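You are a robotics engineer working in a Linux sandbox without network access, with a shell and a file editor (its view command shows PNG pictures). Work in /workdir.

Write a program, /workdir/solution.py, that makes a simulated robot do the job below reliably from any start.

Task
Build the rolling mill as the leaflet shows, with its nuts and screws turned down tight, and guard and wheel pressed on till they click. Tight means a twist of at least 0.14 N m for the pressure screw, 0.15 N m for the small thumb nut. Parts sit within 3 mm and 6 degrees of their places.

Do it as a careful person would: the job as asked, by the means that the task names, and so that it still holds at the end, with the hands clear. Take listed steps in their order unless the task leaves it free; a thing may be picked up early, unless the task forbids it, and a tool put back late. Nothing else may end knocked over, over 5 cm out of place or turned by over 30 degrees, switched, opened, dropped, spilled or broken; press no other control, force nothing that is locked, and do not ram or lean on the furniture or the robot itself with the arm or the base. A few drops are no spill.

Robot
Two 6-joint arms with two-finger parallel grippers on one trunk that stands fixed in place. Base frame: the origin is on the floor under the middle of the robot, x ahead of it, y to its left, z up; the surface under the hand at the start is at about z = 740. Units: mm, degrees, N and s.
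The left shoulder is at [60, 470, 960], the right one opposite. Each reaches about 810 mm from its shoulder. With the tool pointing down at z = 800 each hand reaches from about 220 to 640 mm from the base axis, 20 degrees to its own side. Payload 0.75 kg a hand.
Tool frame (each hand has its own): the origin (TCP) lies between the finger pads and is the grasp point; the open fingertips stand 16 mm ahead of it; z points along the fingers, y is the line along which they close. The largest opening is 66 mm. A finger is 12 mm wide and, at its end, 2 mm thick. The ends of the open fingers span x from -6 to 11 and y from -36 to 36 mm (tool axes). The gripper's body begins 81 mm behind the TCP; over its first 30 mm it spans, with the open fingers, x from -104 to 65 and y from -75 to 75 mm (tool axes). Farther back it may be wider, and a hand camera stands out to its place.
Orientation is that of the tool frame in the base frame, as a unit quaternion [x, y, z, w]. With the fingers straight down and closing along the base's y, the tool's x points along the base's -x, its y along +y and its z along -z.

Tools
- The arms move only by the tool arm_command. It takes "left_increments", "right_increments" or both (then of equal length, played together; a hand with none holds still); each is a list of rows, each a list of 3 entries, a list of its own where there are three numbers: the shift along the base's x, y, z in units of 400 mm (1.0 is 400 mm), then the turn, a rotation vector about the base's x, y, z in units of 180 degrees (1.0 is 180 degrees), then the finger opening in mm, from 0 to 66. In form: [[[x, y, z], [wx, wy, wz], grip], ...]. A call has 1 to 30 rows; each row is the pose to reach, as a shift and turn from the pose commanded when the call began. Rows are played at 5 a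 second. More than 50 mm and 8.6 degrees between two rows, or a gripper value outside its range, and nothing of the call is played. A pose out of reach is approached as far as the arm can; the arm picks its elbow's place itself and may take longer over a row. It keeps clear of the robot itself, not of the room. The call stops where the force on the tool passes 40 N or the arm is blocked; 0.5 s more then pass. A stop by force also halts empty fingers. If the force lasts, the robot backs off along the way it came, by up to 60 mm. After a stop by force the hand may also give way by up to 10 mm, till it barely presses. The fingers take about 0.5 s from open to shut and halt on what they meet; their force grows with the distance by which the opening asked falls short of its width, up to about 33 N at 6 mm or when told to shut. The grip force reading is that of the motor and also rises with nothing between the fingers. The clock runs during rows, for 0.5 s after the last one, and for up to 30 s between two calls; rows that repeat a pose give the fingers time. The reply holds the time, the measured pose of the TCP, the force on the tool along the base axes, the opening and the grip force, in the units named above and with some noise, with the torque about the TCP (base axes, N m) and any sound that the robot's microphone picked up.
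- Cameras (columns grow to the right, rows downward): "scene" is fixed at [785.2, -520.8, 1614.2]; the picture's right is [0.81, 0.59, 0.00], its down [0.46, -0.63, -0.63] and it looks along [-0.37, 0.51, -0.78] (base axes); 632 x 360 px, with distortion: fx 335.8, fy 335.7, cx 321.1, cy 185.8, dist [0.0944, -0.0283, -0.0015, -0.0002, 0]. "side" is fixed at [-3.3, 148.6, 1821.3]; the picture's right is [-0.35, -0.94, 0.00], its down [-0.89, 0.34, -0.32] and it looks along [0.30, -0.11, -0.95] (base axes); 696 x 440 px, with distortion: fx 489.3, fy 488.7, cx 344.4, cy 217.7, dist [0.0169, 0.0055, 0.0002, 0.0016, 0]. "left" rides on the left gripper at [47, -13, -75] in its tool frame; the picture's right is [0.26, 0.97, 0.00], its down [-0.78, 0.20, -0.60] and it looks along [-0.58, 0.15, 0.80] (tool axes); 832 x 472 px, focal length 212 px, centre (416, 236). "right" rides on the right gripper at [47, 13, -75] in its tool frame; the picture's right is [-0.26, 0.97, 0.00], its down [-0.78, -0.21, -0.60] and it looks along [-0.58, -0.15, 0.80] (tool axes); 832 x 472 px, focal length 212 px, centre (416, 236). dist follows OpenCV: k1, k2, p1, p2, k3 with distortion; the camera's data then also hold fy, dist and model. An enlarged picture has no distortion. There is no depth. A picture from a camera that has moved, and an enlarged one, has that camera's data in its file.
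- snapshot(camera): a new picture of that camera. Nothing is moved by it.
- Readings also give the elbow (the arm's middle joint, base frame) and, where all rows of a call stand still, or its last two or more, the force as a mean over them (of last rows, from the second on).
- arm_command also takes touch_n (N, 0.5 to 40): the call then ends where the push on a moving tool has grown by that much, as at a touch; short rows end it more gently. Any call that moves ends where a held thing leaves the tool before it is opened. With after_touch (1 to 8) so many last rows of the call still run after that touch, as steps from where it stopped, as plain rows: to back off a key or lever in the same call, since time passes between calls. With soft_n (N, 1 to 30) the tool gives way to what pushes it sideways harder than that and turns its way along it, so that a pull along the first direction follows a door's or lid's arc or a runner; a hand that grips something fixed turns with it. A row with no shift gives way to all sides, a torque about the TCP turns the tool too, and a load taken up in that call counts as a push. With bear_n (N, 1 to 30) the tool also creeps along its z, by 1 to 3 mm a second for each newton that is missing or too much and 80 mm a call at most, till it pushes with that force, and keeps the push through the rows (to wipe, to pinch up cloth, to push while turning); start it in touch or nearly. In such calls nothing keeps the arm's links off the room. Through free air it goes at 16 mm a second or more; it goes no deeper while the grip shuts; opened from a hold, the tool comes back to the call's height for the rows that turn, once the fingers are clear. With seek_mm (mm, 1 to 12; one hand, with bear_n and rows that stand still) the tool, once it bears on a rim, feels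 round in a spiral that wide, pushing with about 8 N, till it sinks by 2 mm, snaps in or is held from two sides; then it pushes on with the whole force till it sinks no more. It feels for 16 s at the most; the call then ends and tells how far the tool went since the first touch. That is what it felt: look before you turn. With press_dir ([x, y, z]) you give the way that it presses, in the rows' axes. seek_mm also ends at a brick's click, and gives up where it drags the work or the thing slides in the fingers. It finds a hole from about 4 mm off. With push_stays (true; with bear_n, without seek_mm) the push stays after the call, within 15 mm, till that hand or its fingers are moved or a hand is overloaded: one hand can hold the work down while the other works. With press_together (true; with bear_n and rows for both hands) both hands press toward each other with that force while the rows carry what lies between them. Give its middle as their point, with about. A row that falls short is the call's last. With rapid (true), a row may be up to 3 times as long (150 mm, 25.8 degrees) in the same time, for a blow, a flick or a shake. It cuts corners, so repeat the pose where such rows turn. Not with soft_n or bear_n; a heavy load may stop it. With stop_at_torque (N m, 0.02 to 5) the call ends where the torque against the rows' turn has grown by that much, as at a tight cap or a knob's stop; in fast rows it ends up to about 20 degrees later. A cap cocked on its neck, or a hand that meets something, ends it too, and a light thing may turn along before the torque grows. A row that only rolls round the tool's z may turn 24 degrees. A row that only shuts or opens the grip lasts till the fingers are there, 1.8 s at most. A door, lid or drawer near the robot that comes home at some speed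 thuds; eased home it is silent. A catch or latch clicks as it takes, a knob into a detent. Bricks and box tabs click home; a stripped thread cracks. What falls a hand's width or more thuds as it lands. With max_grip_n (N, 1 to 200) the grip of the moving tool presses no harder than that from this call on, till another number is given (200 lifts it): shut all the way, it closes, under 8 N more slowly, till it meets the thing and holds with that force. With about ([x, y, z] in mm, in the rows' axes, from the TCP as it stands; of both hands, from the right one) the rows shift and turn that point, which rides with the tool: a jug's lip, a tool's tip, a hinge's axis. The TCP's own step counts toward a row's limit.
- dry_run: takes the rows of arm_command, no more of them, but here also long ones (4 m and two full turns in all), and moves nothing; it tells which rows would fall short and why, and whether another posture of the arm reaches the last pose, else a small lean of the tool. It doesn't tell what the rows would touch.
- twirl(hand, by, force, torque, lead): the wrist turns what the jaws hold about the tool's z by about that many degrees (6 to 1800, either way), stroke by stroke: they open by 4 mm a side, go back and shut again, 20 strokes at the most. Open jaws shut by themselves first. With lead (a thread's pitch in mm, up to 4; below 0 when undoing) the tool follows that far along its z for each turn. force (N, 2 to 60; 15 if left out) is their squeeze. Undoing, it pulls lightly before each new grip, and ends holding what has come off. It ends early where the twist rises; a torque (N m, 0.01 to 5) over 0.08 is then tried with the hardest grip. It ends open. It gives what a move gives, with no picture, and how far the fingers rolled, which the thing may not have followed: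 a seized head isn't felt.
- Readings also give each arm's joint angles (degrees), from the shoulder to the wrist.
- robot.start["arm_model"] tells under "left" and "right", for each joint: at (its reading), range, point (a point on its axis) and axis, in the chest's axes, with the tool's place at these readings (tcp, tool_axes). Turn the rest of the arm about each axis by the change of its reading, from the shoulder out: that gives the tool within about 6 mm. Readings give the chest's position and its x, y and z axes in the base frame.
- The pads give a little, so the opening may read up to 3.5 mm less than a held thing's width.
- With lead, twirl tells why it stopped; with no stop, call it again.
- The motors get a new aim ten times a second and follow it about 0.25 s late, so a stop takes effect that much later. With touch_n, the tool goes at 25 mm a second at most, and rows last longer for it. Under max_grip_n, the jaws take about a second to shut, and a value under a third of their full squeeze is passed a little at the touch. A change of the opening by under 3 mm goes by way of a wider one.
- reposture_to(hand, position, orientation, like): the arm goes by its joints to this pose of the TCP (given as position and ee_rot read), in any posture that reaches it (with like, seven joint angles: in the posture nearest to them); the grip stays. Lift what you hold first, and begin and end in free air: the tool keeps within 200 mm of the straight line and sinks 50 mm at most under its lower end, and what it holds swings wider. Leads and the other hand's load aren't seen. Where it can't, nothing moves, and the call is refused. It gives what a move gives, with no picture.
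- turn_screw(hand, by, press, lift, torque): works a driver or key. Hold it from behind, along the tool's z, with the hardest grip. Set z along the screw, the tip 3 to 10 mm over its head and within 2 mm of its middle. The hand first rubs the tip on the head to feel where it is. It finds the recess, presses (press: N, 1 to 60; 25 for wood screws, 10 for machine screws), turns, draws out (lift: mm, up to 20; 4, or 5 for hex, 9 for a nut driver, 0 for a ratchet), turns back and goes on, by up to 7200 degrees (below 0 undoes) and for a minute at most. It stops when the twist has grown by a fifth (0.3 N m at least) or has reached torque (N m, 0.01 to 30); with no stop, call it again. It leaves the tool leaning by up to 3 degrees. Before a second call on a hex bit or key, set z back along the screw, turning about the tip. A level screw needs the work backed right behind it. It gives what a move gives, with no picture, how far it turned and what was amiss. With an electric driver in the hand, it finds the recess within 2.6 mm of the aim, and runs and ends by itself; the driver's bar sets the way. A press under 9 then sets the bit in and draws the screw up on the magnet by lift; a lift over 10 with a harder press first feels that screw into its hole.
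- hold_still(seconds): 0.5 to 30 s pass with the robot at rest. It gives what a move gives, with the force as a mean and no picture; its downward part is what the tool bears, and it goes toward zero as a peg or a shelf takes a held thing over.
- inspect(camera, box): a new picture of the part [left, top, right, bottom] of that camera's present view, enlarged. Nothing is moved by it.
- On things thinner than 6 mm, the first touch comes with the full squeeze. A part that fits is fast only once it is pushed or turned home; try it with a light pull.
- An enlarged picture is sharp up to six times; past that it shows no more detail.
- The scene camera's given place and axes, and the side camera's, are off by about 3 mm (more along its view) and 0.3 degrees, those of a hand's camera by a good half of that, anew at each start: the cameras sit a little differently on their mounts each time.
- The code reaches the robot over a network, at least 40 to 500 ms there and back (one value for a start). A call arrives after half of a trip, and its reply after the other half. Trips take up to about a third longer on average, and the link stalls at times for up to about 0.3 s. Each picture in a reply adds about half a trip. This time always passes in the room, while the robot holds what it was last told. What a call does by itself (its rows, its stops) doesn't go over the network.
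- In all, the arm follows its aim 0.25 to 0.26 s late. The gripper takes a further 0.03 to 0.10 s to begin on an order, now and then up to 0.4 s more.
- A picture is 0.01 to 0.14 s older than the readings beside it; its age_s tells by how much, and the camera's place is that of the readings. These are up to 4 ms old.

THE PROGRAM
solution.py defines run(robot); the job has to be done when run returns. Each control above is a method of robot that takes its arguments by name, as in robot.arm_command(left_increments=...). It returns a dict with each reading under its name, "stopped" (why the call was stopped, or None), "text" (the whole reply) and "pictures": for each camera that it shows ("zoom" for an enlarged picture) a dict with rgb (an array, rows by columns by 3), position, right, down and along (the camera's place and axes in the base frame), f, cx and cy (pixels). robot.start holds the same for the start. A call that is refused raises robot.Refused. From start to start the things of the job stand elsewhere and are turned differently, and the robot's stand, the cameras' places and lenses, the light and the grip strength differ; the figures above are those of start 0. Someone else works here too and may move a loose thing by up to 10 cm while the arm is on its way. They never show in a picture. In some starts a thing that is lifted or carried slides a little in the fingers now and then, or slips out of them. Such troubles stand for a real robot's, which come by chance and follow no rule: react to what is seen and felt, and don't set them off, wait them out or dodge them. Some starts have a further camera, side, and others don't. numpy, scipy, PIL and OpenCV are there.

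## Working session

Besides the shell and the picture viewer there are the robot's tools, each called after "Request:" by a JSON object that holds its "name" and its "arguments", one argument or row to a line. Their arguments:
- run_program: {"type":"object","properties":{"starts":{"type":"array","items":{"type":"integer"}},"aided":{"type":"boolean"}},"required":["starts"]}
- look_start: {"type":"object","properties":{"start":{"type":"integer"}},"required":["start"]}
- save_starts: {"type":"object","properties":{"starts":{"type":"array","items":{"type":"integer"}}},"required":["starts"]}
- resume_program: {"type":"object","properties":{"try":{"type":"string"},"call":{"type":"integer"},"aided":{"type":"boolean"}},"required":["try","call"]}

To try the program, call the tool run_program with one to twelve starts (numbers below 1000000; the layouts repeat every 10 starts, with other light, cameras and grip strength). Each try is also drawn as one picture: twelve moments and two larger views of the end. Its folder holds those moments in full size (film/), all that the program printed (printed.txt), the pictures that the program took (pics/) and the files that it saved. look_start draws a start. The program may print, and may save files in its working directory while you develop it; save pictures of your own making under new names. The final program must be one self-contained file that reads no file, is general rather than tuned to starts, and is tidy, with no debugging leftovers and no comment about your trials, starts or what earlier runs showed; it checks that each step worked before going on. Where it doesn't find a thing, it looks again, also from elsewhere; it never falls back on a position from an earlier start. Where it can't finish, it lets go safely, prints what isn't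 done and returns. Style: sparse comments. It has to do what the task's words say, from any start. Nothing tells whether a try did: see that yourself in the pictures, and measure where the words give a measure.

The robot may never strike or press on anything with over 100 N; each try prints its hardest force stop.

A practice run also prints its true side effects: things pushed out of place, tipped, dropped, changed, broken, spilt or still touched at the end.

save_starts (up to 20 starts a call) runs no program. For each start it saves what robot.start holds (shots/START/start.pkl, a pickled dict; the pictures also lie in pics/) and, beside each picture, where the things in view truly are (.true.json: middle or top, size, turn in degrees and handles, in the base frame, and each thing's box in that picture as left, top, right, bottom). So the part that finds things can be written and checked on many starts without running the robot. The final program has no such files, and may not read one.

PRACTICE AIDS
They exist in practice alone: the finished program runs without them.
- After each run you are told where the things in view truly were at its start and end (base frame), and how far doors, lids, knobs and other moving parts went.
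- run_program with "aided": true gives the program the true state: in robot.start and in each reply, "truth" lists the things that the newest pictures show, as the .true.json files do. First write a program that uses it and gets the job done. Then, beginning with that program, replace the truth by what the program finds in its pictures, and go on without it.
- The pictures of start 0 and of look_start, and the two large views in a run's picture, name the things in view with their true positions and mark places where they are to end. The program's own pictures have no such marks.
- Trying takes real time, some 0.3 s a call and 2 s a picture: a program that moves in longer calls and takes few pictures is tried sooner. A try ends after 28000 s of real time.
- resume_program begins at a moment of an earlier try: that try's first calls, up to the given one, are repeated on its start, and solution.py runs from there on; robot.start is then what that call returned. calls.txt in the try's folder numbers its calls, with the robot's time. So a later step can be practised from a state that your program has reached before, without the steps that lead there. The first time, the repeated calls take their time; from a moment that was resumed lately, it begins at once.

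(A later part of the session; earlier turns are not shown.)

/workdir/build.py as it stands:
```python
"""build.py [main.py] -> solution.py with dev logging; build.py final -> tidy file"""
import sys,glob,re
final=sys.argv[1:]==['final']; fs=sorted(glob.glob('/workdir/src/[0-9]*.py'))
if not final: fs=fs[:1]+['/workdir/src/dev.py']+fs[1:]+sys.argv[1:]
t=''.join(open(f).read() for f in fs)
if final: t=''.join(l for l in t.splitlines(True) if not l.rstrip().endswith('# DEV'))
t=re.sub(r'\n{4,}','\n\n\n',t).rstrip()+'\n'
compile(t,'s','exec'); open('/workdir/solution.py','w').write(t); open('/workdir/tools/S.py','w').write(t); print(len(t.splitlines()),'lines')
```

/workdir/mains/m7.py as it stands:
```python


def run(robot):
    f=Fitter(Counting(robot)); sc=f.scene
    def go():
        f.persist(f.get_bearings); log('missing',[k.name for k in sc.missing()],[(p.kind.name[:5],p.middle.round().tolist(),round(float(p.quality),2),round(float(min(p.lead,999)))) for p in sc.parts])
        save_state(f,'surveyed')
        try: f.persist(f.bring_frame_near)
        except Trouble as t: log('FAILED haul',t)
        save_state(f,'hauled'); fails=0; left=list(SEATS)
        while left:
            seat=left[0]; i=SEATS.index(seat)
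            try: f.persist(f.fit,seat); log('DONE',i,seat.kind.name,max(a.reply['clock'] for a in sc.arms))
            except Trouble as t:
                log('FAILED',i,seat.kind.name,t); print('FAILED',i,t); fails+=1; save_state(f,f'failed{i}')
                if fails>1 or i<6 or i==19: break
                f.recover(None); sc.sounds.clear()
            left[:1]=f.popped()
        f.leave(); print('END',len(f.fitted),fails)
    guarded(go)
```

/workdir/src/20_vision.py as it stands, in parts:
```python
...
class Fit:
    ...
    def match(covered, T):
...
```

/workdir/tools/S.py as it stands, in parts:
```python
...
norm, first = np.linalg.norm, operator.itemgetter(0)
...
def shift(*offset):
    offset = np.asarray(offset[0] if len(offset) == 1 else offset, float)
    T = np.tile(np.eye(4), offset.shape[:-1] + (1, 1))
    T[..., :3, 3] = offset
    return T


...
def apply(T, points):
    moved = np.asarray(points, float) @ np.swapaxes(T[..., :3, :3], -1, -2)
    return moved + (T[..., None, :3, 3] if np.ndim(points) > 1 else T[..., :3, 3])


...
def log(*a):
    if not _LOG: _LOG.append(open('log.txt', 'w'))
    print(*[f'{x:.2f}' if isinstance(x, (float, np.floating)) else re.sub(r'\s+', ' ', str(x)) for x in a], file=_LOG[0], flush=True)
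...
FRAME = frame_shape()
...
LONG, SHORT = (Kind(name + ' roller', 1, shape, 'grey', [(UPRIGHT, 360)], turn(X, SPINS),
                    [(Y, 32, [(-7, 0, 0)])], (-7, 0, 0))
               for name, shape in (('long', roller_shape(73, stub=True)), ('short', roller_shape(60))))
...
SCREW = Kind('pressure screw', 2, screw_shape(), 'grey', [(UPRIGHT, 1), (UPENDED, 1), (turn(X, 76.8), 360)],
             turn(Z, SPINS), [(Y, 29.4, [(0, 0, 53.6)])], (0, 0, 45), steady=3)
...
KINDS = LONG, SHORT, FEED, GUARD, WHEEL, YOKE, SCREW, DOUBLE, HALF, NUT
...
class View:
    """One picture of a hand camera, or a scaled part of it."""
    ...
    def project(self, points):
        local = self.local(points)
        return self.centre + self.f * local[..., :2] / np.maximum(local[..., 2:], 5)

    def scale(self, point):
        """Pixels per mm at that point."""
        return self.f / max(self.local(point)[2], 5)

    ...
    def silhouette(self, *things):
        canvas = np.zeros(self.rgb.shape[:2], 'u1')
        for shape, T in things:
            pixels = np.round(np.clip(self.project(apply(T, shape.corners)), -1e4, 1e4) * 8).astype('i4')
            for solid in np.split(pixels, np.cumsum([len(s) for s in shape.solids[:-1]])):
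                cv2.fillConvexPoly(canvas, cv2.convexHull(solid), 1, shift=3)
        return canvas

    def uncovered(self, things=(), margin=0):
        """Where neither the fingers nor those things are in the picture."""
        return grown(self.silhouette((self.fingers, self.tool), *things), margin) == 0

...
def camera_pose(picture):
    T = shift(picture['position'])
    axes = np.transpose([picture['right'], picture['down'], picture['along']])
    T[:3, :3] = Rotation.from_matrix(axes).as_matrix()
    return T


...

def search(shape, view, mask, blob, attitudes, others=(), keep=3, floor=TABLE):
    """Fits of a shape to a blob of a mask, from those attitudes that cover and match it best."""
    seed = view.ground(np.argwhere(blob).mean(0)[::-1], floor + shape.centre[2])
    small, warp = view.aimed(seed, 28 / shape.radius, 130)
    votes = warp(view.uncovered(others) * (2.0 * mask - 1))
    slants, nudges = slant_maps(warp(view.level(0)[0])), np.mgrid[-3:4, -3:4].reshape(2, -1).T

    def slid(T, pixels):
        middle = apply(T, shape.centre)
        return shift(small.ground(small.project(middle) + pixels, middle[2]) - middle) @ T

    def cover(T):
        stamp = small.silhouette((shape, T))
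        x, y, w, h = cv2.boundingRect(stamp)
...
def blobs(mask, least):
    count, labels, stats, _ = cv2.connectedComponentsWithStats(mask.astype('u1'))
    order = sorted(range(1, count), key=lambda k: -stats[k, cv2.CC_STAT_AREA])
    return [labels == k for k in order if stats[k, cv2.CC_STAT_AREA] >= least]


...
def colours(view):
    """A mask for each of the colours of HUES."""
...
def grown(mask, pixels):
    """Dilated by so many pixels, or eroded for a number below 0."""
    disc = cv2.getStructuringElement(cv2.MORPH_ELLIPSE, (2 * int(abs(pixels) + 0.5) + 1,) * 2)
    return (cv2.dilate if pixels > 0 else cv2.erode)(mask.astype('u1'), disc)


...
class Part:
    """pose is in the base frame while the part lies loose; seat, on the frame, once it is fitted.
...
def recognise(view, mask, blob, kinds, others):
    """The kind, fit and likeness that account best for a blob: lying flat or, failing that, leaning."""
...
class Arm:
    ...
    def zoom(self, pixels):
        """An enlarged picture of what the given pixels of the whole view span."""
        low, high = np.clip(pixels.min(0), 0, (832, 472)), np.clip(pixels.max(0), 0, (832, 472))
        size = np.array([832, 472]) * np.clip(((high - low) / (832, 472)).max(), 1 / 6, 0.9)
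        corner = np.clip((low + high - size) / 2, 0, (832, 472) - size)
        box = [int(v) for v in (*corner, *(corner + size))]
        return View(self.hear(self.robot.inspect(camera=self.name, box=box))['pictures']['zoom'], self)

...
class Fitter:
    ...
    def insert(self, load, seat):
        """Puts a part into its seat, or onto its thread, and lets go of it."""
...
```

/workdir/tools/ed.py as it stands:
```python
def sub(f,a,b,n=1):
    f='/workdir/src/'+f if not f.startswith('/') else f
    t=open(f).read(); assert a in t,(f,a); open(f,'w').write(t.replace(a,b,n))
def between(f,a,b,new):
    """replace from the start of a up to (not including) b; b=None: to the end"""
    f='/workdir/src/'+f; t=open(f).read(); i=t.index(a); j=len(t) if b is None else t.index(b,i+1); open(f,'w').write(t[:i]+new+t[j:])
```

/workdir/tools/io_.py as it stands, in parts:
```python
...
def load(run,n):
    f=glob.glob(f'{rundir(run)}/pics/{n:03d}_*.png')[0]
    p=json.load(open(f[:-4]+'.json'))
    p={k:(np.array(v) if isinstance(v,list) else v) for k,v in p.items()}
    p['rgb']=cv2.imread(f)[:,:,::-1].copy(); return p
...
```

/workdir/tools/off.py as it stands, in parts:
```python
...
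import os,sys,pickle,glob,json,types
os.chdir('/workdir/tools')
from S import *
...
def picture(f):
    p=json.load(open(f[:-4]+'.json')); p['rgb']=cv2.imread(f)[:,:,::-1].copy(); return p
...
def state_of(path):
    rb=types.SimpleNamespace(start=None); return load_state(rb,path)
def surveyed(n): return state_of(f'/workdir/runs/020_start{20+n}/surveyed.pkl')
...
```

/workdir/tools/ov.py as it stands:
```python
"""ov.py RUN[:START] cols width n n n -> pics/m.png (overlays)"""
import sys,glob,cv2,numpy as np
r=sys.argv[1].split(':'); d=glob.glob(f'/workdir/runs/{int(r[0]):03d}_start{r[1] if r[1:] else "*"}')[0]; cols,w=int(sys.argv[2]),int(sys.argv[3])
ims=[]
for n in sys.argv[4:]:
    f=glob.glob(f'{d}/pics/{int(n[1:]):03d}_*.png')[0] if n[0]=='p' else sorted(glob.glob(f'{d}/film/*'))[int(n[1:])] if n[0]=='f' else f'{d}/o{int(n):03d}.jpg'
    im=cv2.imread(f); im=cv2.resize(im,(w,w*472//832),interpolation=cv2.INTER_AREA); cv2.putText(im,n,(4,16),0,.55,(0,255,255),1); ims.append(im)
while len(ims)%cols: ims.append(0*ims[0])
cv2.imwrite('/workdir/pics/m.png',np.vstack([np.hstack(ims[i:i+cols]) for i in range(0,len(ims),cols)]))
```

View /workdir/pics/m.png

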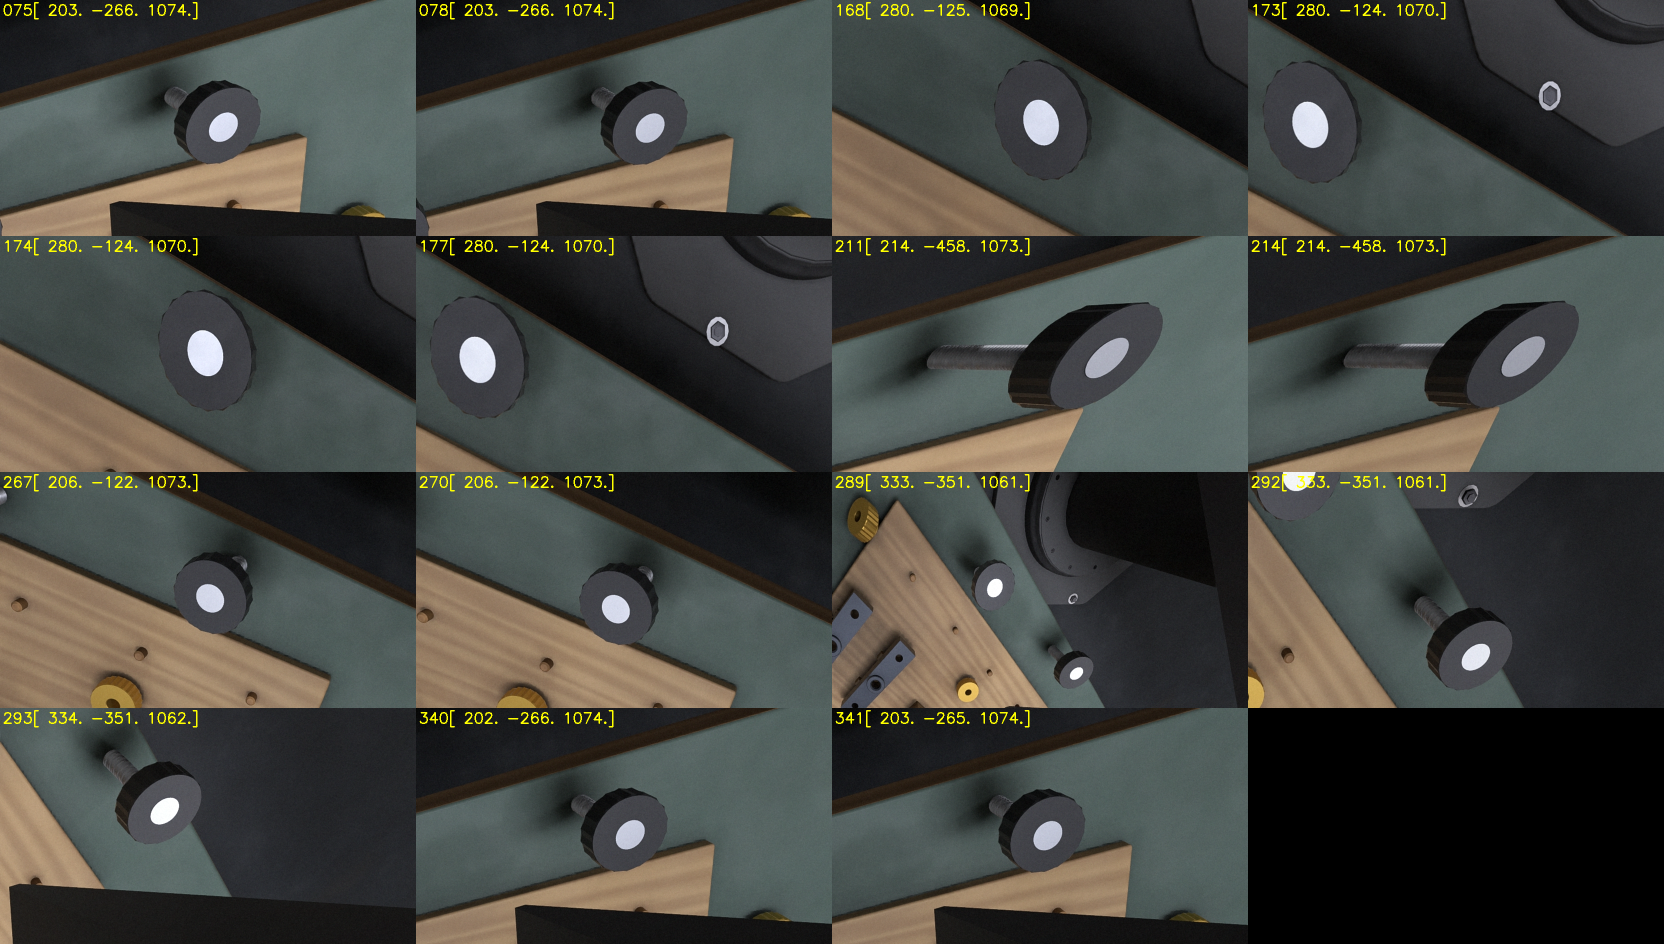

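```bash
cd /workdir && cat > /tmp/e.py <<'E'
import sys; sys.path.insert(0,'/workdir/tools')
from ed import *
sub('20_vision.py','''    votes = warp(view.uncovered(others) * (2.0 * mask - 1))
''','''    votes = warp(view.uncovered(others) * np.where(mask, FAR + (1 - FAR) * grown(blob, 2), -1))
''')
sub('20_vision.py','def search(','FAR = 0.4\ndef search(')
E
python3 /tmp/e.py; python3 build.py mains/m7.py; cd tools; cat > t33.py <<'E'
from off import *
import S,time
res={}
for d in sys.argv[1:]:
    d='/workdir/runs/'+d; f=state_of(d+'/surveyed.pkl'); sc=f.scene
    n=pickle.load(open(d+'/surveyed.pkl','rb'))['ncalls']
    parts=[p for p in sc.parts if p.quality>.5]
    if '60' in d: parts.append(Part(SCREW,shift(303,-150,740),.9,types.SimpleNamespace(pose=shift(400,0,1050))))
    count=collections.Counter()
    for fn in sorted(glob.glob(d+'/pics/*zoom.png'),key=lambda f:int(os.path.basename(f).split('_')[0])):
        if int(os.path.basename(fn).split('_')[0])>n*1.0: break
        j=json.load(open(fn[:-4]+'.json')); T=camera_pose(j)
        if j['f']<450 or T[2,3]<1040: continue
        arm=sc.arms[int(T[1,3]<0)]; arm.gap=66
        v=View(picture(fn),arm)
        p=min(parts,key=lambda p:norm(v.project(p.middle)-(416,236)))
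        if norm(v.project(p.middle)-(416,236))>120 or count[p]>5: continue
        count[p]+=1
        mask=colours(v)[p.kind.colour]; sil=grown(v.silhouette(p.thing),4*v.scale(p.middle))
        others=[(FRAME,sc.frame)]
        bl=[b for b in blobs(mask&v.uncovered(others),50) if (b&(sil>0)).sum()>.5*b.sum()]
        if not bl: continue
        kinds=[k for k in KINDS if k.colour==p.kind.colour]; out=[]
        for far in (1,.6,.3):
            S.FAR=far; r=recognise(v,mask,bl[0],kinds,others)
            ok=r and (r[0] is p.kind or {r[0],p.kind}=={LONG,SHORT}) and norm(apply(r[1].pose,r[0].shape.centre)-p.middle)<22
            out.append(round(float(r[2]),2)*(1 if ok else -1) if r else 0)
        res[fn]=out
        if np.ptp(out)>.08: print(fn[14:],p.kind.name,out,flush=True)
r=np.array(list(res.values())); print(len(r),(r>.5).sum(0),(r<0).sum(0),np.maximum(r,0).mean(0))
E
(python3 t33.py 042_start60 042_start59 041_start55 041_start57 > /tmp/a.txt &  python3 t33.py 042_start51 042_start58 041_start54 041_start56 039_start52 > /tmp/b.txt; wait); cat /tmp/a.txt /tmp/b.txt
```

```text
2695 lines
042_start60/pics/050_zoom.png wheel [0, 0.66, 0.66]
042_start60/pics/054_zoom.png feed table [0, 0.77, 0.77]
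042_start60/pics/055_zoom.png pressure screw [0, 0.9, 0.9]
042_start60/pics/056_zoom.png yoke [0, 0.81, 0.81]
042_start60/pics/058_zoom.png yoke [0, 0.67, 0.67]
042_start60/pics/067_zoom.png nut [0, 0.83, 0.83]
042_start60/pics/068_zoom.png nut [0, 0.83, 0.83]
042_start60/pics/069_zoom.png nut [0, 0.8, 0.8]
042_start60/pics/070_zoom.png nut [0, 0.68, 0.68]
042_start60/pics/075_zoom.png pressure screw [0, 0.78, 0.78]
042_start60/pics/076_zoom.png feed table [0, -0.45, -0.45]
042_start60/pics/078_zoom.png pressure screw [0, 0.77, 0.77]
042_start60/pics/079_zoom.png half bearing [0, 0.68, 0.68]
042_start60/pics/084_zoom.png feed table [0, 0.79, 0.79]
042_start60/pics/087_zoom.png guard [0, 0.69, 0.69]
042_start60/pics/102_zoom.png long roller [0, 0.48, 0.48]
042_start60/pics/103_zoom.png long roller [0, 0.49, 0.49]
042_start60/pics/105_zoom.png short roller [0, 0.53, 0.53]
042_start60/pics/108_zoom.png double bearing [0, 0.76, 0.76]
042_start60/pics/109_zoom.png double bearing [0, 0.82, 0.82]
042_start60/pics/110_zoom.png nut [0, 0.8, 0.8]
042_start60/pics/111_zoom.png half bearing [0, 0.83, 0.83]
042_start60/pics/112_zoom.png half bearing [0, 0.84, 0.84]
042_start60/pics/113_zoom.png half bearing [0, 0.88, 0.88]
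042_start60/pics/117_zoom.png long roller [0, 0.51, 0.5]
042_start60/pics/118_zoom.png long roller [0, 0.51, 0.51]
042_start60/pics/119_zoom.png short roller [0, 0.53, 0.53]
042_start60/pics/125_zoom.png long roller [0, 0.44, 0.44]
042_start60/pics/127_zoom.png short roller [0, 0.52, 0.52]
042_start60/pics/128_zoom.png short roller [0, 0.53, 0.53]
042_start60/pics/159_zoom.png half bearing [0, 0.87, 0.87]
042_start60/pics/162_zoom.png half bearing [0, 0.86, 0.86]
042_start60/pics/168_zoom.png pressure screw [0, 0.82, 0.82]
042_start60/pics/174_zoom.png pressure screw [0, 0.83, 0.83]
042_start60/pics/184_zoom.png short roller [0, 0.55, 0.55]
042_start60/pics/211_zoom.png pressure screw [0, 0, 0.62]
042_start60/pics/214_zoom.png pressure screw [0, 0, 0.63]
042_start60/pics/228_zoom.png yoke [0, 0.75, 0.75]
042_start60/pics/229_zoom.png yoke [0, 0.66, 0.66]
042_start60/pics/268_zoom.png yoke [0, 0.69, 0.69]
042_start60/pics/289_zoom.png pressure screw [0, 0.78, 0.78]
042_start60/pics/318_zoom.png double bearing [0, 0.81, 0.81]
042_start60/pics/322_zoom.png double bearing [0, 0.81, 0.81]
042_start59/pics/050_zoom.png wheel [0, 0.8, 0.8]
042_start59/pics/051_zoom.png feed table [0, 0.88, 0.88]
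042_start59/pics/052_zoom.png yoke [0, 0.67, 0.67]
042_start59/pics/054_zoom.png yoke [0, 0.76, 0.76]
042_start59/pics/055_zoom.png feed table [0, 0.74, 0.74]
042_start59/pics/056_zoom.png nut [0, 0.96, 0.96]
042_start59/pics/057_zoom.png feed table [0, 0.75, 0.75]
042_start59/pics/059_zoom.png nut [0, 0.62, 0.62]
042_start59/pics/060_zoom.png nut [0, 0.93, 0.93]
042_start59/pics/061_zoom.png nut [0, 0.85, 0.85]
042_start59/pics/063_zoom.png nut [0, 0.88, 0.88]
042_start59/pics/071_zoom.png feed table [0, 0.67, 0.67]
042_start59/pics/072_zoom.png pressure screw [0, 0.67, 0.67]
042_start59/pics/073_zoom.png pressure screw [0, 0.63, 0.63]
042_start59/pics/084_zoom.png short roller [0, 0.58, 0.58]
042_start59/pics/085_zoom.png short roller [0, 0.58, 0.58]
042_start59/pics/087_zoom.png long roller [0, 0.52, 0.52]
042_start59/pics/088_zoom.png long roller [0, 0.53, 0.53]
042_start59/pics/092_zoom.png guard [0, 0.8, 0.8]
042_start59/pics/093_zoom.png double bearing [0, 0.55, 0.55]
042_start59/pics/094_zoom.png half bearing [0, 0.76, 0.76]
042_start59/pics/095_zoom.png half bearing [0, 0.84, 0.84]
042_start59/pics/096_zoom.png half bearing [0, 0.89, 0.89]
041_start55/pics/008_zoom.png yoke [0, 0.69, 0.69]
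041_start55/pics/051_zoom.png wheel [0, 0.47, 0.47]
041_start55/pics/054_zoom.png feed table [0, 0.86, 0.86]
041_start55/pics/055_zoom.png yoke [0, 0.81, 0.81]
041_start55/pics/056_zoom.png yoke [0, 0.76, 0.76]
041_start55/pics/057_zoom.png feed table [0, 0.77, 0.77]
041_start55/pics/061_zoom.png guard [0, 0.95, 0.95]
041_start55/pics/062_zoom.png nut [0, 0.87, 0.87]
041_start55/pics/063_zoom.png nut [0, 0.83, 0.83]
041_start55/pics/065_zoom.png double bearing [0, 0.53, 0.53]
041_start55/pics/066_zoom.png nut [0, 0.89, 0.89]
041_start55/pics/071_zoom.png wheel [0, 0.59, 0.59]
041_start55/pics/075_zoom.png nut [0, 0.84, 0.84]
041_start55/pics/076_zoom.png half bearing [0, 0.68, 0.68]
041_start55/pics/081_zoom.png wheel [0, 0.45, 0.45]
041_start55/pics/083_zoom.png pressure screw [0, 0.7, 0.7]
041_start55/pics/089_zoom.png double bearing [0, 0.91, 0.91]
041_start55/pics/104_zoom.png long roller [0, 0.52, 0.52]
041_start55/pics/105_zoom.png long roller [0, 0.51, 0.51]
041_start55/pics/106_zoom.png short roller [0, 0.59, 0.59]
041_start55/pics/107_zoom.png short roller [0, 0.6, 0.6]
041_start55/pics/112_zoom.png double bearing [0, 0.89, 0.89]
041_start55/pics/113_zoom.png half bearing [0, 0.78, 0.78]
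041_start55/pics/114_zoom.png half bearing [0, 0.79, 0.79]
041_start55/pics/115_zoom.png half bearing [0, 0.8, 0.8]
041_start55/pics/119_zoom.png long roller [0, 0.57, 0.57]
041_start55/pics/120_zoom.png long roller [0, 0.57, 0.57]
041_start55/pics/121_zoom.png short roller [0, 0, 0.52]
041_start55/pics/125_zoom.png nut [0, 0.79, 0.79]
041_start55/pics/130_zoom.png short roller [0, 0.56, 0.56]
041_start57/pics/008_zoom.png pressure screw [0, 0.71, 0.71]
041_start57/pics/048_zoom.png wheel [0, 0.82, 0.82]
041_start57/pics/051_zoom.png yoke [0, 0.75, 0.75]
041_start57/pics/052_zoom.png yoke [0, 0.8, 0.8]
041_start57/pics/058_zoom.png nut [0, 0.8, 0.8]
041_start57/pics/059_zoom.png nut [0, 0.85, 0.85]
041_start57/pics/063_zoom.png feed table [0, 0.82, 0.82]
041_start57/pics/072_zoom.png nut [0, 0.78, 0.78]
041_start57/pics/094_zoom.png pressure screw [0, 0.66, 0.66]
041_start57/pics/098_zoom.png double bearing [0, 0.77, 0.77]
041_start57/pics/099_zoom.png double bearing [0, 0.86, 0.86]
041_start57/pics/100_zoom.png half bearing [0, 0.76, 0.76]
041_start57/pics/101_zoom.png half bearing [0, 0.83, 0.83]
041_start57/pics/103_zoom.png half bearing [0, 0.86, 0.86]
041_start57/pics/104_zoom.png half bearing [0, 0.77, 0.77]
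118 [  0 102 104] [0 1 1] [0.   0.66 0.67]
042_start51/pics/008_zoom.png nut [0, 0.73, 0.73]
042_start51/pics/031_zoom.png half bearing [0, 0.55, 0.55]
042_start51/pics/049_zoom.png wheel [0, 0.69, 0.69]
042_start51/pics/052_zoom.png yoke [0, 0.81, 0.81]
042_start51/pics/053_zoom.png yoke [0, 0.78, 0.78]
042_start51/pics/055_zoom.png guard [0, 0.94, 0.94]
042_start51/pics/057_zoom.png nut [0, 0.88, 0.88]
042_start51/pics/059_zoom.png nut [0, 0.84, 0.84]
042_start51/pics/064_zoom.png feed table [0, 0.82, 0.82]
042_start51/pics/070_zoom.png nut [0, 0.88, 0.88]
042_start51/pics/074_zoom.png pressure screw [0, 0.7, 0.7]
042_start51/pics/078_zoom.png nut [0, 0.61, 0.61]
042_start51/pics/094_zoom.png pressure screw [0, 0.72, 0.72]
042_start51/pics/096_zoom.png long roller [0, 0.52, 0.52]
042_start51/pics/097_zoom.png long roller [0, 0.52, 0.52]
042_start51/pics/098_zoom.png short roller [0, 0.53, 0.53]
042_start51/pics/104_zoom.png double bearing [0, 0.76, 0.76]
042_start51/pics/105_zoom.png half bearing [0, 0.87, 0.87]
042_start51/pics/106_zoom.png half bearing [0, 0.75, 0.75]
042_start51/pics/107_zoom.png half bearing [0, 0.9, 0.9]
042_start51/pics/110_zoom.png feed table [0, 0.52, 0.52]
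042_start51/pics/112_zoom.png long roller [0, 0.5, 0.5]
042_start51/pics/113_zoom.png long roller [0, 0.49, 0.49]
042_start51/pics/114_zoom.png short roller [0, 0.55, 0.55]
042_start51/pics/115_zoom.png feed table [0, 0.5, 0.5]
042_start58/pics/049_zoom.png wheel [0, 0.64, 0.64]
042_start58/pics/050_zoom.png yoke [0, 0.75, 0.75]
042_start58/pics/052_zoom.png feed table [0, 0.74, 0.74]
042_start58/pics/053_zoom.png yoke [0, 0.7, 0.7]
042_start58/pics/056_zoom.png nut [0, 0.81, 0.81]
042_start58/pics/058_zoom.png guard [0, 0.74, 0.74]
042_start58/pics/059_zoom.png nut [0, 0.62, 0.62]
042_start58/pics/060_zoom.png nut [0, 0.82, 0.82]
042_start58/pics/065_zoom.png pressure screw [0, 0.66, 0]
042_start58/pics/066_zoom.png double bearing [0, 0.84, 0.84]
042_start58/pics/067_zoom.png nut [0, 0.74, 0.74]
042_start58/pics/068_zoom.png half bearing [0, 0.67, 0.67]
042_start58/pics/073_zoom.png feed table [0, 0.81, 0.81]
042_start58/pics/087_zoom.png long roller [0, 0.53, 0.53]
042_start58/pics/088_zoom.png long roller [0, 0.54, 0.54]
042_start58/pics/090_zoom.png short roller [0, 0.57, 0.57]
042_start58/pics/094_zoom.png half bearing [0, 0.83, 0.83]
042_start58/pics/095_zoom.png half bearing [0, 0.88, 0.88]
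042_start58/pics/100_zoom.png long roller [0, 0.57, 0.58]
042_start58/pics/101_zoom.png short roller [0, 0.6, 0.6]
041_start54/pics/029_zoom.png half bearing [0, 0.68, 0.68]
041_start54/pics/048_zoom.png wheel [0, 0.52, 0.52]
041_start54/pics/049_zoom.png feed table [0, 0.76, 0.76]
041_start54/pics/050_zoom.png yoke [0, 0.72, 0.72]
041_start54/pics/052_zoom.png yoke [0, 0.7, 0.7]
041_start54/pics/053_zoom.png pressure screw [0, 0.75, 0.75]
041_start54/pics/055_zoom.png pressure screw [0, 0.73, 0.73]
041_start54/pics/058_zoom.png double bearing [0, 0.83, 0.83]
041_start54/pics/059_zoom.png nut [0, 0.83, 0.83]
041_start54/pics/060_zoom.png nut [0, 0.84, 0.84]
041_start54/pics/061_zoom.png nut [0, 0.87, 0.87]
041_start54/pics/063_zoom.png half bearing [0, 0.48, 0.48]
041_start54/pics/067_zoom.png wheel [0, 0.61, 0.61]
041_start54/pics/068_zoom.png double bearing [0, 0.85, 0.85]
041_start54/pics/073_zoom.png wheel [0, 0.51, 0.51]
041_start54/pics/074_zoom.png feed table [0, 0.81, 0.81]
041_start54/pics/076_zoom.png guard [0, 0.66, 0.66]
041_start54/pics/077_zoom.png nut [0, 0.86, 0.86]
041_start54/pics/078_zoom.png half bearing [0, 0.83, 0.83]
041_start54/pics/089_zoom.png short roller [0, 0.62, 0.62]
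041_start54/pics/095_zoom.png nut [0, 0.79, 0.79]
041_start54/pics/096_zoom.png half bearing [0, 0.67, 0.67]
041_start54/pics/098_zoom.png half bearing [0, 0.76, 0.76]
041_start54/pics/101_zoom.png short roller [0, 0.57, 0.57]
041_start54/pics/104_zoom.png double bearing [0, 0.84, 0.84]
041_start54/pics/105_zoom.png nut [0, 0.72, 0.72]
041_start54/pics/110_zoom.png short roller [0, 0.6, 0.6]
041_start54/pics/111_zoom.png short roller [0, 0.61, 0.61]
041_start54/pics/117_zoom.png half bearing [0, 0.8, 0.8]
041_start56/pics/050_zoom.png wheel [0, 0.58, 0.58]
041_start56/pics/051_zoom.png feed table [0, 0.84, 0.84]
041_start56/pics/052_zoom.png yoke [0, 0.74, 0.74]
041_start56/pics/054_zoom.png yoke [0, 0, 0.68]
041_start56/pics/055_zoom.png pressure screw [0, 0.73, 0.73]
041_start56/pics/058_zoom.png yoke [0, 0, 0.69]
041_start56/pics/059_zoom.png nut [0, 0.84, 0.84]
041_start56/pics/060_zoom.png nut [0, 0.85, 0.85]
041_start56/pics/061_zoom.png nut [0, 0.86, 0.86]
041_start56/pics/062_zoom.png guard [0, 0.45, 0.45]
041_start56/pics/067_zoom.png pressure screw [0, 0.77, 0.77]
041_start56/pics/068_zoom.png pressure screw [0, 0.77, 0.77]
041_start56/pics/069_zoom.png double bearing [0, 0.75, 0.75]
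041_start56/pics/070_zoom.png nut [0, 0.82, 0.82]
041_start56/pics/074_zoom.png feed table [0, 0.83, 0.83]
041_start56/pics/089_zoom.png short roller [0, 0.65, 0.65]
041_start56/pics/091_zoom.png long roller [0, 0.53, 0.53]
041_start56/pics/096_zoom.png double bearing [0, 0.83, 0.83]
041_start56/pics/097_zoom.png half bearing [0, 0.82, 0.82]
041_start56/pics/099_zoom.png half bearing [0, 0.8, 0.8]
041_start56/pics/100_zoom.png half bearing [0, 0.86, 0.86]
041_start56/pics/103_zoom.png long roller [0, 0.65, 0.65]
041_start56/pics/104_zoom.png long roller [0, 0.65, 0.65]
041_start56/pics/105_zoom.png short roller [0, 0.62, 0.62]
041_start56/pics/106_zoom.png long roller [0, 0.63, 0.63]
041_start56/pics/112_zoom.png long roller [0, 0.56, 0.56]
041_start56/pics/113_zoom.png long roller [0, 0.55, 0.55]
041_start56/pics/114_zoom.png short roller [0, 0.61, 0.61]
041_start56/pics/115_zoom.png short roller [0, 0.61, 0.61]
039_start52/pics/048_zoom.png wheel [0, 0.68, 0.68]
039_start52/pics/049_zoom.png yoke [0, 0.67, 0.67]
039_start52/pics/050_zoom.png yoke [0, 0.82, 0.82]
039_start52/pics/053_zoom.png feed table [0, 0.77, 0.77]
039_start52/pics/054_zoom.png guard [0, 0.91, 0.91]
039_start52/pics/055_zoom.png nut [0, 0.9, 0.9]
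039_start52/pics/057_zoom.png nut [0, 0.9, 0.9]
039_start52/pics/061_zoom.png feed table [0, 0.67, 0.67]
039_start52/pics/064_zoom.png nut [0, 0.85, 0.85]
039_start52/pics/068_zoom.png feed table [0, 0.78, 0.78]
039_start52/pics/088_zoom.png long roller [0, 0.5, 0.5]
039_start52/pics/094_zoom.png double bearing [0, 0.81, 0.81]
039_start52/pics/095_zoom.png nut [0, 0.83, 0.83]
039_start52/pics/096_zoom.png double bearing [0, 0.72, 0.72]
039_start52/pics/097_zoom.png half bearing [0, 0.73, 0.73]
039_start52/pics/099_zoom.png half bearing [0, 0.8, 0.8]
039_start52/pics/100_zoom.png half bearing [0, 0.86, 0.86]
039_start52/pics/101_zoom.png half bearing [0, 0.82, 0.82]
039_start52/pics/106_zoom.png long roller [0, 0.52, 0.52]
039_start52/pics/107_zoom.png long roller [0, 0.53, 0.53]
039_start52/pics/109_zoom.png short roller [0, 0.58, 0.58]
039_start52/pics/115_zoom.png long roller [0, 0.47, 0.47]
039_start52/pics/116_zoom.png long roller [0, 0.47, 0.47]
039_start52/pics/119_zoom.png short roller [0, 0.48, 0.48]
039_start52/pics/120_zoom.png short roller [0, 0.47, 0.47]
039_start52/pics/156_zoom.png short roller [0, 0.54, 0.54]
039_start52/pics/163_zoom.png nut [0, 0.78, 0.78]
039_start52/pics/184_zoom.png half bearing [0, 0.75, 0.75]
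039_start52/pics/247_zoom.png nut [0, 0.84, 0.84]
039_start52/pics/248_zoom.png nut [0, 0.84, 0.84]
039_start52/pics/264_zoom.png nut [0, 0.9, 0.9]
039_start52/pics/268_zoom.png nut [0, 0.81, 0.81]
140 [  0 123 124] [0 0 0] [0.   0.67 0.68]
```

```bash
cd /workdir && cat > /tmp/e.py <<'E'
import sys; sys.path.insert(0,'/workdir/tools')
from ed import *
sub('20_vision.py','FAR + (1 - FAR) * grown(blob, 2)','0.4 + 0.6 * grown(blob, 2)')
sub('20_vision.py','FAR = 0.4\n','')
E
python3 /tmp/e.py; python3 - <<'E'
import glob,re,collections
g=collections.defaultdict(list)
for fn in glob.glob('/workdir/runs/03[6-9]*/log.txt')+glob.glob('/workdir/runs/04*/log.txt'):
    cur=None
    for l in open(fn):
        m=re.match(r'pick \w+ ([a-z ]+) \[.* open [\d.]+ ([\d.]+) askew (-?\d+)',l)
        if m: cur=(m[1],float(m[2]),abs(int(m[3])))
        m=re.match(r'\s+gap ([\d.]+)',l)
        if m and cur: g[cur].append(round(float(m[1])-cur[1],1)); cur=None
for k in sorted(g): v=sorted(g[k]); print(k,len(v),v[:3],v[len(v)//2],v[-3:])
E
grep -h -A14 "pick.*askew -\?[1-9]" runs/03[6-9]*/log.txt runs/04*/log.txt | grep "pick\|gap\|held\|TROUBLE" | cut -c1-170
```

```text
('double bearing', 25.0, 0) 55 [-0.5, -0.4, -0.3] -0.2 [0.0, 0.0, 0.0]
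('double bearing', 33.2, 0) 3 [-0.7, -0.7, -0.4] -0.7 [-0.7, -0.7, -0.4]
('double bearing', 42.0, 0) 7 [-0.7, -0.6, -0.6] -0.5 [-0.5, -0.4, -0.3]
('feed table', 43.8, 0) 53 [-2.1, -1.1, -1.0] -0.1 [0.1, 0.1, 0.1]
('feed table', 43.8, 12) 2 [0.0, 0.8] 0.8 [0.0, 0.8]
('feed table', 43.8, 40) 1 [2.7] 2.7 [2.7]
('guard', 20.4, 0) 13 [-1.0, -0.9, -0.9] -0.7 [-0.6, -0.5, -0.5]
('guard', 49.0, 0) 41 [-1.1, -1.1, -1.1] -0.7 [-0.4, -0.4, -0.3]
('half bearing', 16.0, 0) 1 [-0.9] -0.9 [-0.9]
('half bearing', 25.0, 0) 120 [-0.7, -0.6, -0.6] -0.4 [-0.2, -0.2, -0.1]
('half bearing', 25.0, 12) 2 [-0.4, -0.3] -0.3 [-0.4, -0.3]
('long roller', 32.0, 0) 27 [-1.9, -1.6, -1.0] -0.7 [-0.4, -0.3, -0.3]
('nut', 21.8, 0) 22 [-21.8, -21.8, -6.1] -0.6 [0.0, 0.1, 0.2]
('nut', 22.3, 0) 86 [-1.1, -1.0, -1.0] -0.5 [-0.2, -0.2, 0.0]
('pressure screw', 29.4, 0) 53 [-1.6, -1.5, -1.5] -1.2 [-0.8, -0.8, -0.6]
('pressure screw', 29.4, 12) 1 [-1.2] -1.2 [-1.2]
('short roller', 32.0, 0) 27 [-1.0, -1.0, -0.9] -0.7 [-0.3, -0.3, -0.3]
('wheel', 12.2, 0) 21 [-0.7, -0.7, -0.7] -0.5 [-0.4, -0.4, -0.4]
('yoke', 20.0, 0) 60 [-0.8, -0.6, -0.6] -0.5 [-0.3, -0.3, -0.2]
('yoke', 20.0, 30) 1 [-20.0] -20.0 [-20.0]
('yoke', 20.0, 40) 1 [-20.0] -20.0 [-20.0]
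pick left pressure screw [593.85 -61.41 776.91] cost 11.15 1.43 0.67 tilt 59.96 open 61.40 29.40 askew 12
 gap 28.20 [-5. 8.2 8.1]
 held pressure screw 0.86 0.75 [ 0.39 -0.13 0.57 0.13 3.12 -0.5 ] 28.10
pick left half bearing [667.13 343.82 747.36] cost 7.68 1.72 3.04 tilt 20.23 open 57.00 25 askew -12 lead 95.66
 gap 24.60 [ 5.5 -3.2 3.4]
 held half bearing 0.86 0.63 [ 0.36 -1.28 0.6 -3.61 0.59 -0.2 ] 24.60
pick right feed table [ 633.92 -247.37 771.45] cost 7.30 1.17 0.46 tilt 29.86 open 66.00 43.80 askew -12 lead inf
 gap 43.80 [-1.7 0.2 3.9]
 held feed table 0.74 0.92 [ 0.75 -2.92 -0.05 3.15 1.44 -1.69] 43.80
pick left yoke [ 438.86 -134.61 758.35] cost 10.75 3.04 0.60 tilt 39.96 open 48.00 20 askew 30 lead 43.03
 gap 0.00 [-5.6 8.3 4.5]
TROUBLE the fingers have missed the yoke
TROUBLE the yoke is not where it was
pick left half bearing [667.23 343.42 745.05] cost 6.87 1.59 3.72 tilt 22.14 open 57.00 25 askew -12 lead 44.35
 gap 24.70 [-5.9 1.8 4.4]
 held half bearing 0.80 0.85 [-0.01 -8.11 0.64 0.37 0.32 -0.42] 24.70
 held half bearing 0.75 0.89 [-0.7 3.6 0.01 -0.01 0.09 1.16] 24.70
pick right feed table [ 633.42 -247.65 770.57] cost 6.44 1.02 0.06 tilt 39.73 open 66.00 43.80 askew -12 lead inf
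 gap 44.60 [-19.9 -3.8 4.1]
 held feed table 0.73 0.92 [ 0.84 3.54 -1.59 0.17 1.05 1.27] 44.60
pick left yoke [ 439.87 -133.7 758.07] cost 11.77 2.70 1.00 tilt 50.04 open 52.00 20 askew 40 lead 47.98
 gap 0.00 [ 0.3 -1.1 2.2]
TROUBLE the fingers have missed the yoke
pick right feed table [ 739.1 -176.45 771.88] cost 12.08 1.66 0.64 tilt 49.69 open 66.00 43.80 askew -40 lead inf
 gap 46.50 [10.1 5.9 3. ]
TROUBLE the fingers have missed the feed table
TROUBLE the feed table is not where it was
```

```bash
cd /workdir && G='creep\|righted\|home\|rec \|None' W=200 tools/P 41 57 715 835; G='creep\|righted\|home\|rec \|None' W=200 tools/P 39 47 878 925
```

```text
 [o104] [o105] [o106]gauge yoke [0.74 0.74 0.69 0.34 0.27 0.23 0.17] 0.96 [-0.38 -0.57 -0.06 -0.86 0.42 1.1] ray 42.40
DONE 11 yoke 1123.70
route yoke 14.87 left seat 1048.00
 examine yoke 0.53 [0.8 0.49 0. 0.81] [-0.17 0.33 -0.04 0.59 -2.78 2.41]
 [o107] examine nut 0.75 [0.78 0.93 0. 1.] [1.89 -2.71 -1.55 -1.79 -0.02 2.98]
 [o108]pick left yoke [439.87 -133.7 758.07] cost 11.77 2.70 1.00 tilt 50.04 open 52.00 20 askew 40 lead 47.98
 gap 0.00 [0.3 -1.1 2.2]
TROUBLE the fingers have missed the yoke
route yoke 16.00 left seat 1166.90
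 examine yoke 0.16 [0.24 0.61 0.12 0.86] [-4.05 7.27 2.43 29.98 -4.93 -0.2]
 [o109]lost yoke [439.87 -133.7 758.07]
TROUBLE the yoke is not where it was
 spot grey [467.62 -121.36 750.] ('yoke', (0.7084931471428398), ([470. , -137.93, 759.5]))
 spot brass [523.92 -167.32 750.] ('nut', (0.7976371295026), ([514.57, -170.72, 759.01]))
route yoke 19.78 right [262.42 -1.62 786.] 1193.90
 examine yoke 0.83 [0.87 0.9 0. 0.89] [-0.05 -0.7 0.12 -0.33 -0.22 3.28]
 [o110] examine pressure screw 0.23 [0.33 0.7 0.04 0.75] [-1.58 -0.49 -0.26 -1.02 16.63 2.35]
 [o111] examine nut 0.79 [0.83 0.96 0. 0.82] [2.23 2.88 -3.02 25.65 -2.71 0.53]
 [o112]pick right yoke [470.93 -136.95 759.48] cost 0.12 0.93 4.54 tilt 20.62 open 32.00 20 askew 0 lead 61.00
 gap 19.40 [2.5 2.4 5.8]
 held yoke 0.71 0.66 [-0.64 0.73 0.2 0.95 0.37 -0.39] 19.40
 [o113]set down yoke [0.63 0.56 -0.09 0.64 0.85 0.43] [-14.3 -13.6 7.4]
 examine yoke 0.27 [0.67 0.6 0.48 1.] [-0.8 -0.82 -2.48 -1.69 3.39 -0.13]
 [o114]lost yoke [270.54 -5.02 786.59]
 spot brass [388.87 -8.03 750.] ('nut', (0.6610495479084215), ([385.15, -3.14, 757.16]))
 spot grey [297.67 -16.04 750.] ('yoke', (0.7695020185472321), ([266.94, -1.55, 786.14]))
route yoke 6.29 left seat 1189.40
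 examine yoke 0.91 [0.92 0.99 0. 1.] [-2.3 1.75 -0.2 0.78 -5.81 -3.64]
 [o115] examine yoke 0.67 [0.74 0.83 0. 1.] [3.65 0.11 -0.08 -0.08 3.43 -1.06]
 [o116]pick left yoke [264.36 -2.17 785.93] cost 1.25 1.84 1.79 tilt 29.56 open 32.00 20 askew 0 lead 14.37
 gap 19.40 [-4.3 12.2 1.9]
 held yoke 0.94 0.79 [0.29 -179.99 1.94 -1.88 1.21 -0.38] 19.40
 [o117]TROUBLE the yoke cannot be fitted as it is held
 held yoke 0.91 0.81 [0.32 -3.92 -0.71 -1.46 -0.21 4.55] 19.40
 [o118] [o136]gauge yoke [0.87 0.87 0.87 0.84 0.58 0.56 0.52] 0.98 [-0.73 -0.37 -0.3 0.43 -0.85 2.26] ray 13.25
DONE 11 yoke 1396.80
route yoke 13.47 left seat 1333.10
 examine yoke 0.60 [0.83 0.51 0. 1.] [0.19 0.1 0.2 1.02 -2.34 2.73]
 [o137] examine nut 0.77 [0.8 0.94 0. 1.] [0.78 -2.8 -5.56 -2.09 1.99 3.21]
 [o138]pick left yoke [438.86 -134.61 758.35] cost 10.75 3.04 0.60 tilt 39.96 open 48.00 20 askew 30 lead 43.03
 gap 0.00 [-5.6 8.3 4.5]
TROUBLE the fingers have missed the yoke
route yoke 14.39 left seat 1433.80
 examine yoke 0.18 [0.4 0.21 0.03 1.] [3.36 1.12 1.7 16.36 20.16 0.45]
 [o139]lost yoke [438.86 -134.61 758.35]
TROUBLE the yoke is not where it was
 spot grey [466.83 -136.39 750.] ('yoke', (0.7398869968119455), ([463.62, -143.63, 758.9]))
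route yoke 19.91 right [498. -390. 740.] 1453.00
 examine yoke 0.80 [0.85 0.89 0. 0.96] [1.31 -0.74 0.18 0.45 -0.44 3.39]
 [o140] examine nut 0.82 [0.85 0.95 0.01 1.] [-6.05 -13.36 0.17 8.18 -2.07 -3.5]
 [o141]pick right yoke [465.11 -143.05 759.3] cost 0.05 0.73 0.00 tilt 9.16 open 32.00 20 askew 0 lead 57.65
 gap 19.70 [-7.6 -6.4 6.6]
```

```bash
cd /workdir && python3 tools/ov.py 41:57 3 540 107 109 110 114 115 116 117 118 119;  G='creep\|home\|rec \|None' W=200 tools/P 41 57 775 860
```

```text
 gap 19.40 [2.5 2.4 5.8]
 righted yoke 2.93 60.00
 held yoke 0.71 0.66 [-0.64 0.73 0.2 0.95 0.37 -0.39] 19.40
 [o113]set down yoke [0.63 0.56 -0.09 0.64 0.85 0.43] [-14.3 -13.6 7.4]
 examine yoke 0.27 [0.67 0.6 0.48 1.] [-0.8 -0.82 -2.48 -1.69 3.39 -0.13]
 [o114]lost yoke [270.54 -5.02 786.59]
 righted nut 19.79 0.00
 spot brass [388.87 -8.03 750.] ('nut', (0.6610495479084215), ([385.15, -3.14, 757.16]))
 righted yoke 38.68 0.00
 spot grey [297.67 -16.04 750.] ('yoke', (0.7695020185472321), ([266.94, -1.55, 786.14]))
route yoke 6.29 left seat 1189.40
 examine yoke 0.91 [0.92 0.99 0. 1.] [-2.3 1.75 -0.2 0.78 -5.81 -3.64]
 righted yoke -86.65 38.68
 [o115] examine yoke 0.67 [0.74 0.83 0. 1.] [3.65 0.11 -0.08 -0.08 3.43 -1.06]
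 righted yoke -33.60 47.97
 [o116]pick left yoke [264.36 -2.17 785.93] cost 1.25 1.84 1.79 tilt 29.56 open 32.00 20 askew 0 lead 14.37
 gap 19.40 [-4.3 12.2 1.9]
 righted yoke -49.36 14.37
 held yoke 0.94 0.79 [0.29 -179.99 1.94 -1.88 1.21 -0.38] 19.40
 [o117]TROUBLE the yoke cannot be fitted as it is held
 righted yoke 32.76 34.99
 held yoke 0.91 0.81 [0.32 -3.92 -0.71 -1.46 -0.21 4.55] 19.40
 [o118]set down yoke [-0.25 -0.14 0.03 1.18 -0.87 0.39] [0. -1.6 8.5]
 examine yoke 0.76 [0.93 0.67 0. 1.] [0.31 0.55 -0.15 0.43 0.63 -0.16]
 righted yoke 33.47 60.00
 [o119]route yoke 7.00 left seat 1341.40
 examine yoke 0.86 [0.91 0.96 0.04 1.] [-0.42 1.35 -0.64 -1.03 -1.02 -0.16]
 righted yoke -3.36 60.00
 [o120]pick left yoke [306.69 28.53 786.07] cost 0.08 2.56 4.39 tilt 21.76 open 32.00 20 askew 0 lead 56.64
 gap 19.40 [-2.3 5.2 4.5]
 righted yoke 82.19 56.64
 held yoke 0.94 0.52 [0.42 0.84 -0.07 -0.09 -1.61 0.] 19.40
 [o121] frame 0.72 0.14 [0.32 0.32 0.53 -3. -0.39 0.09]
 [o122] [o123] engage yoke (0, 0) depth 9 early 0.00
```

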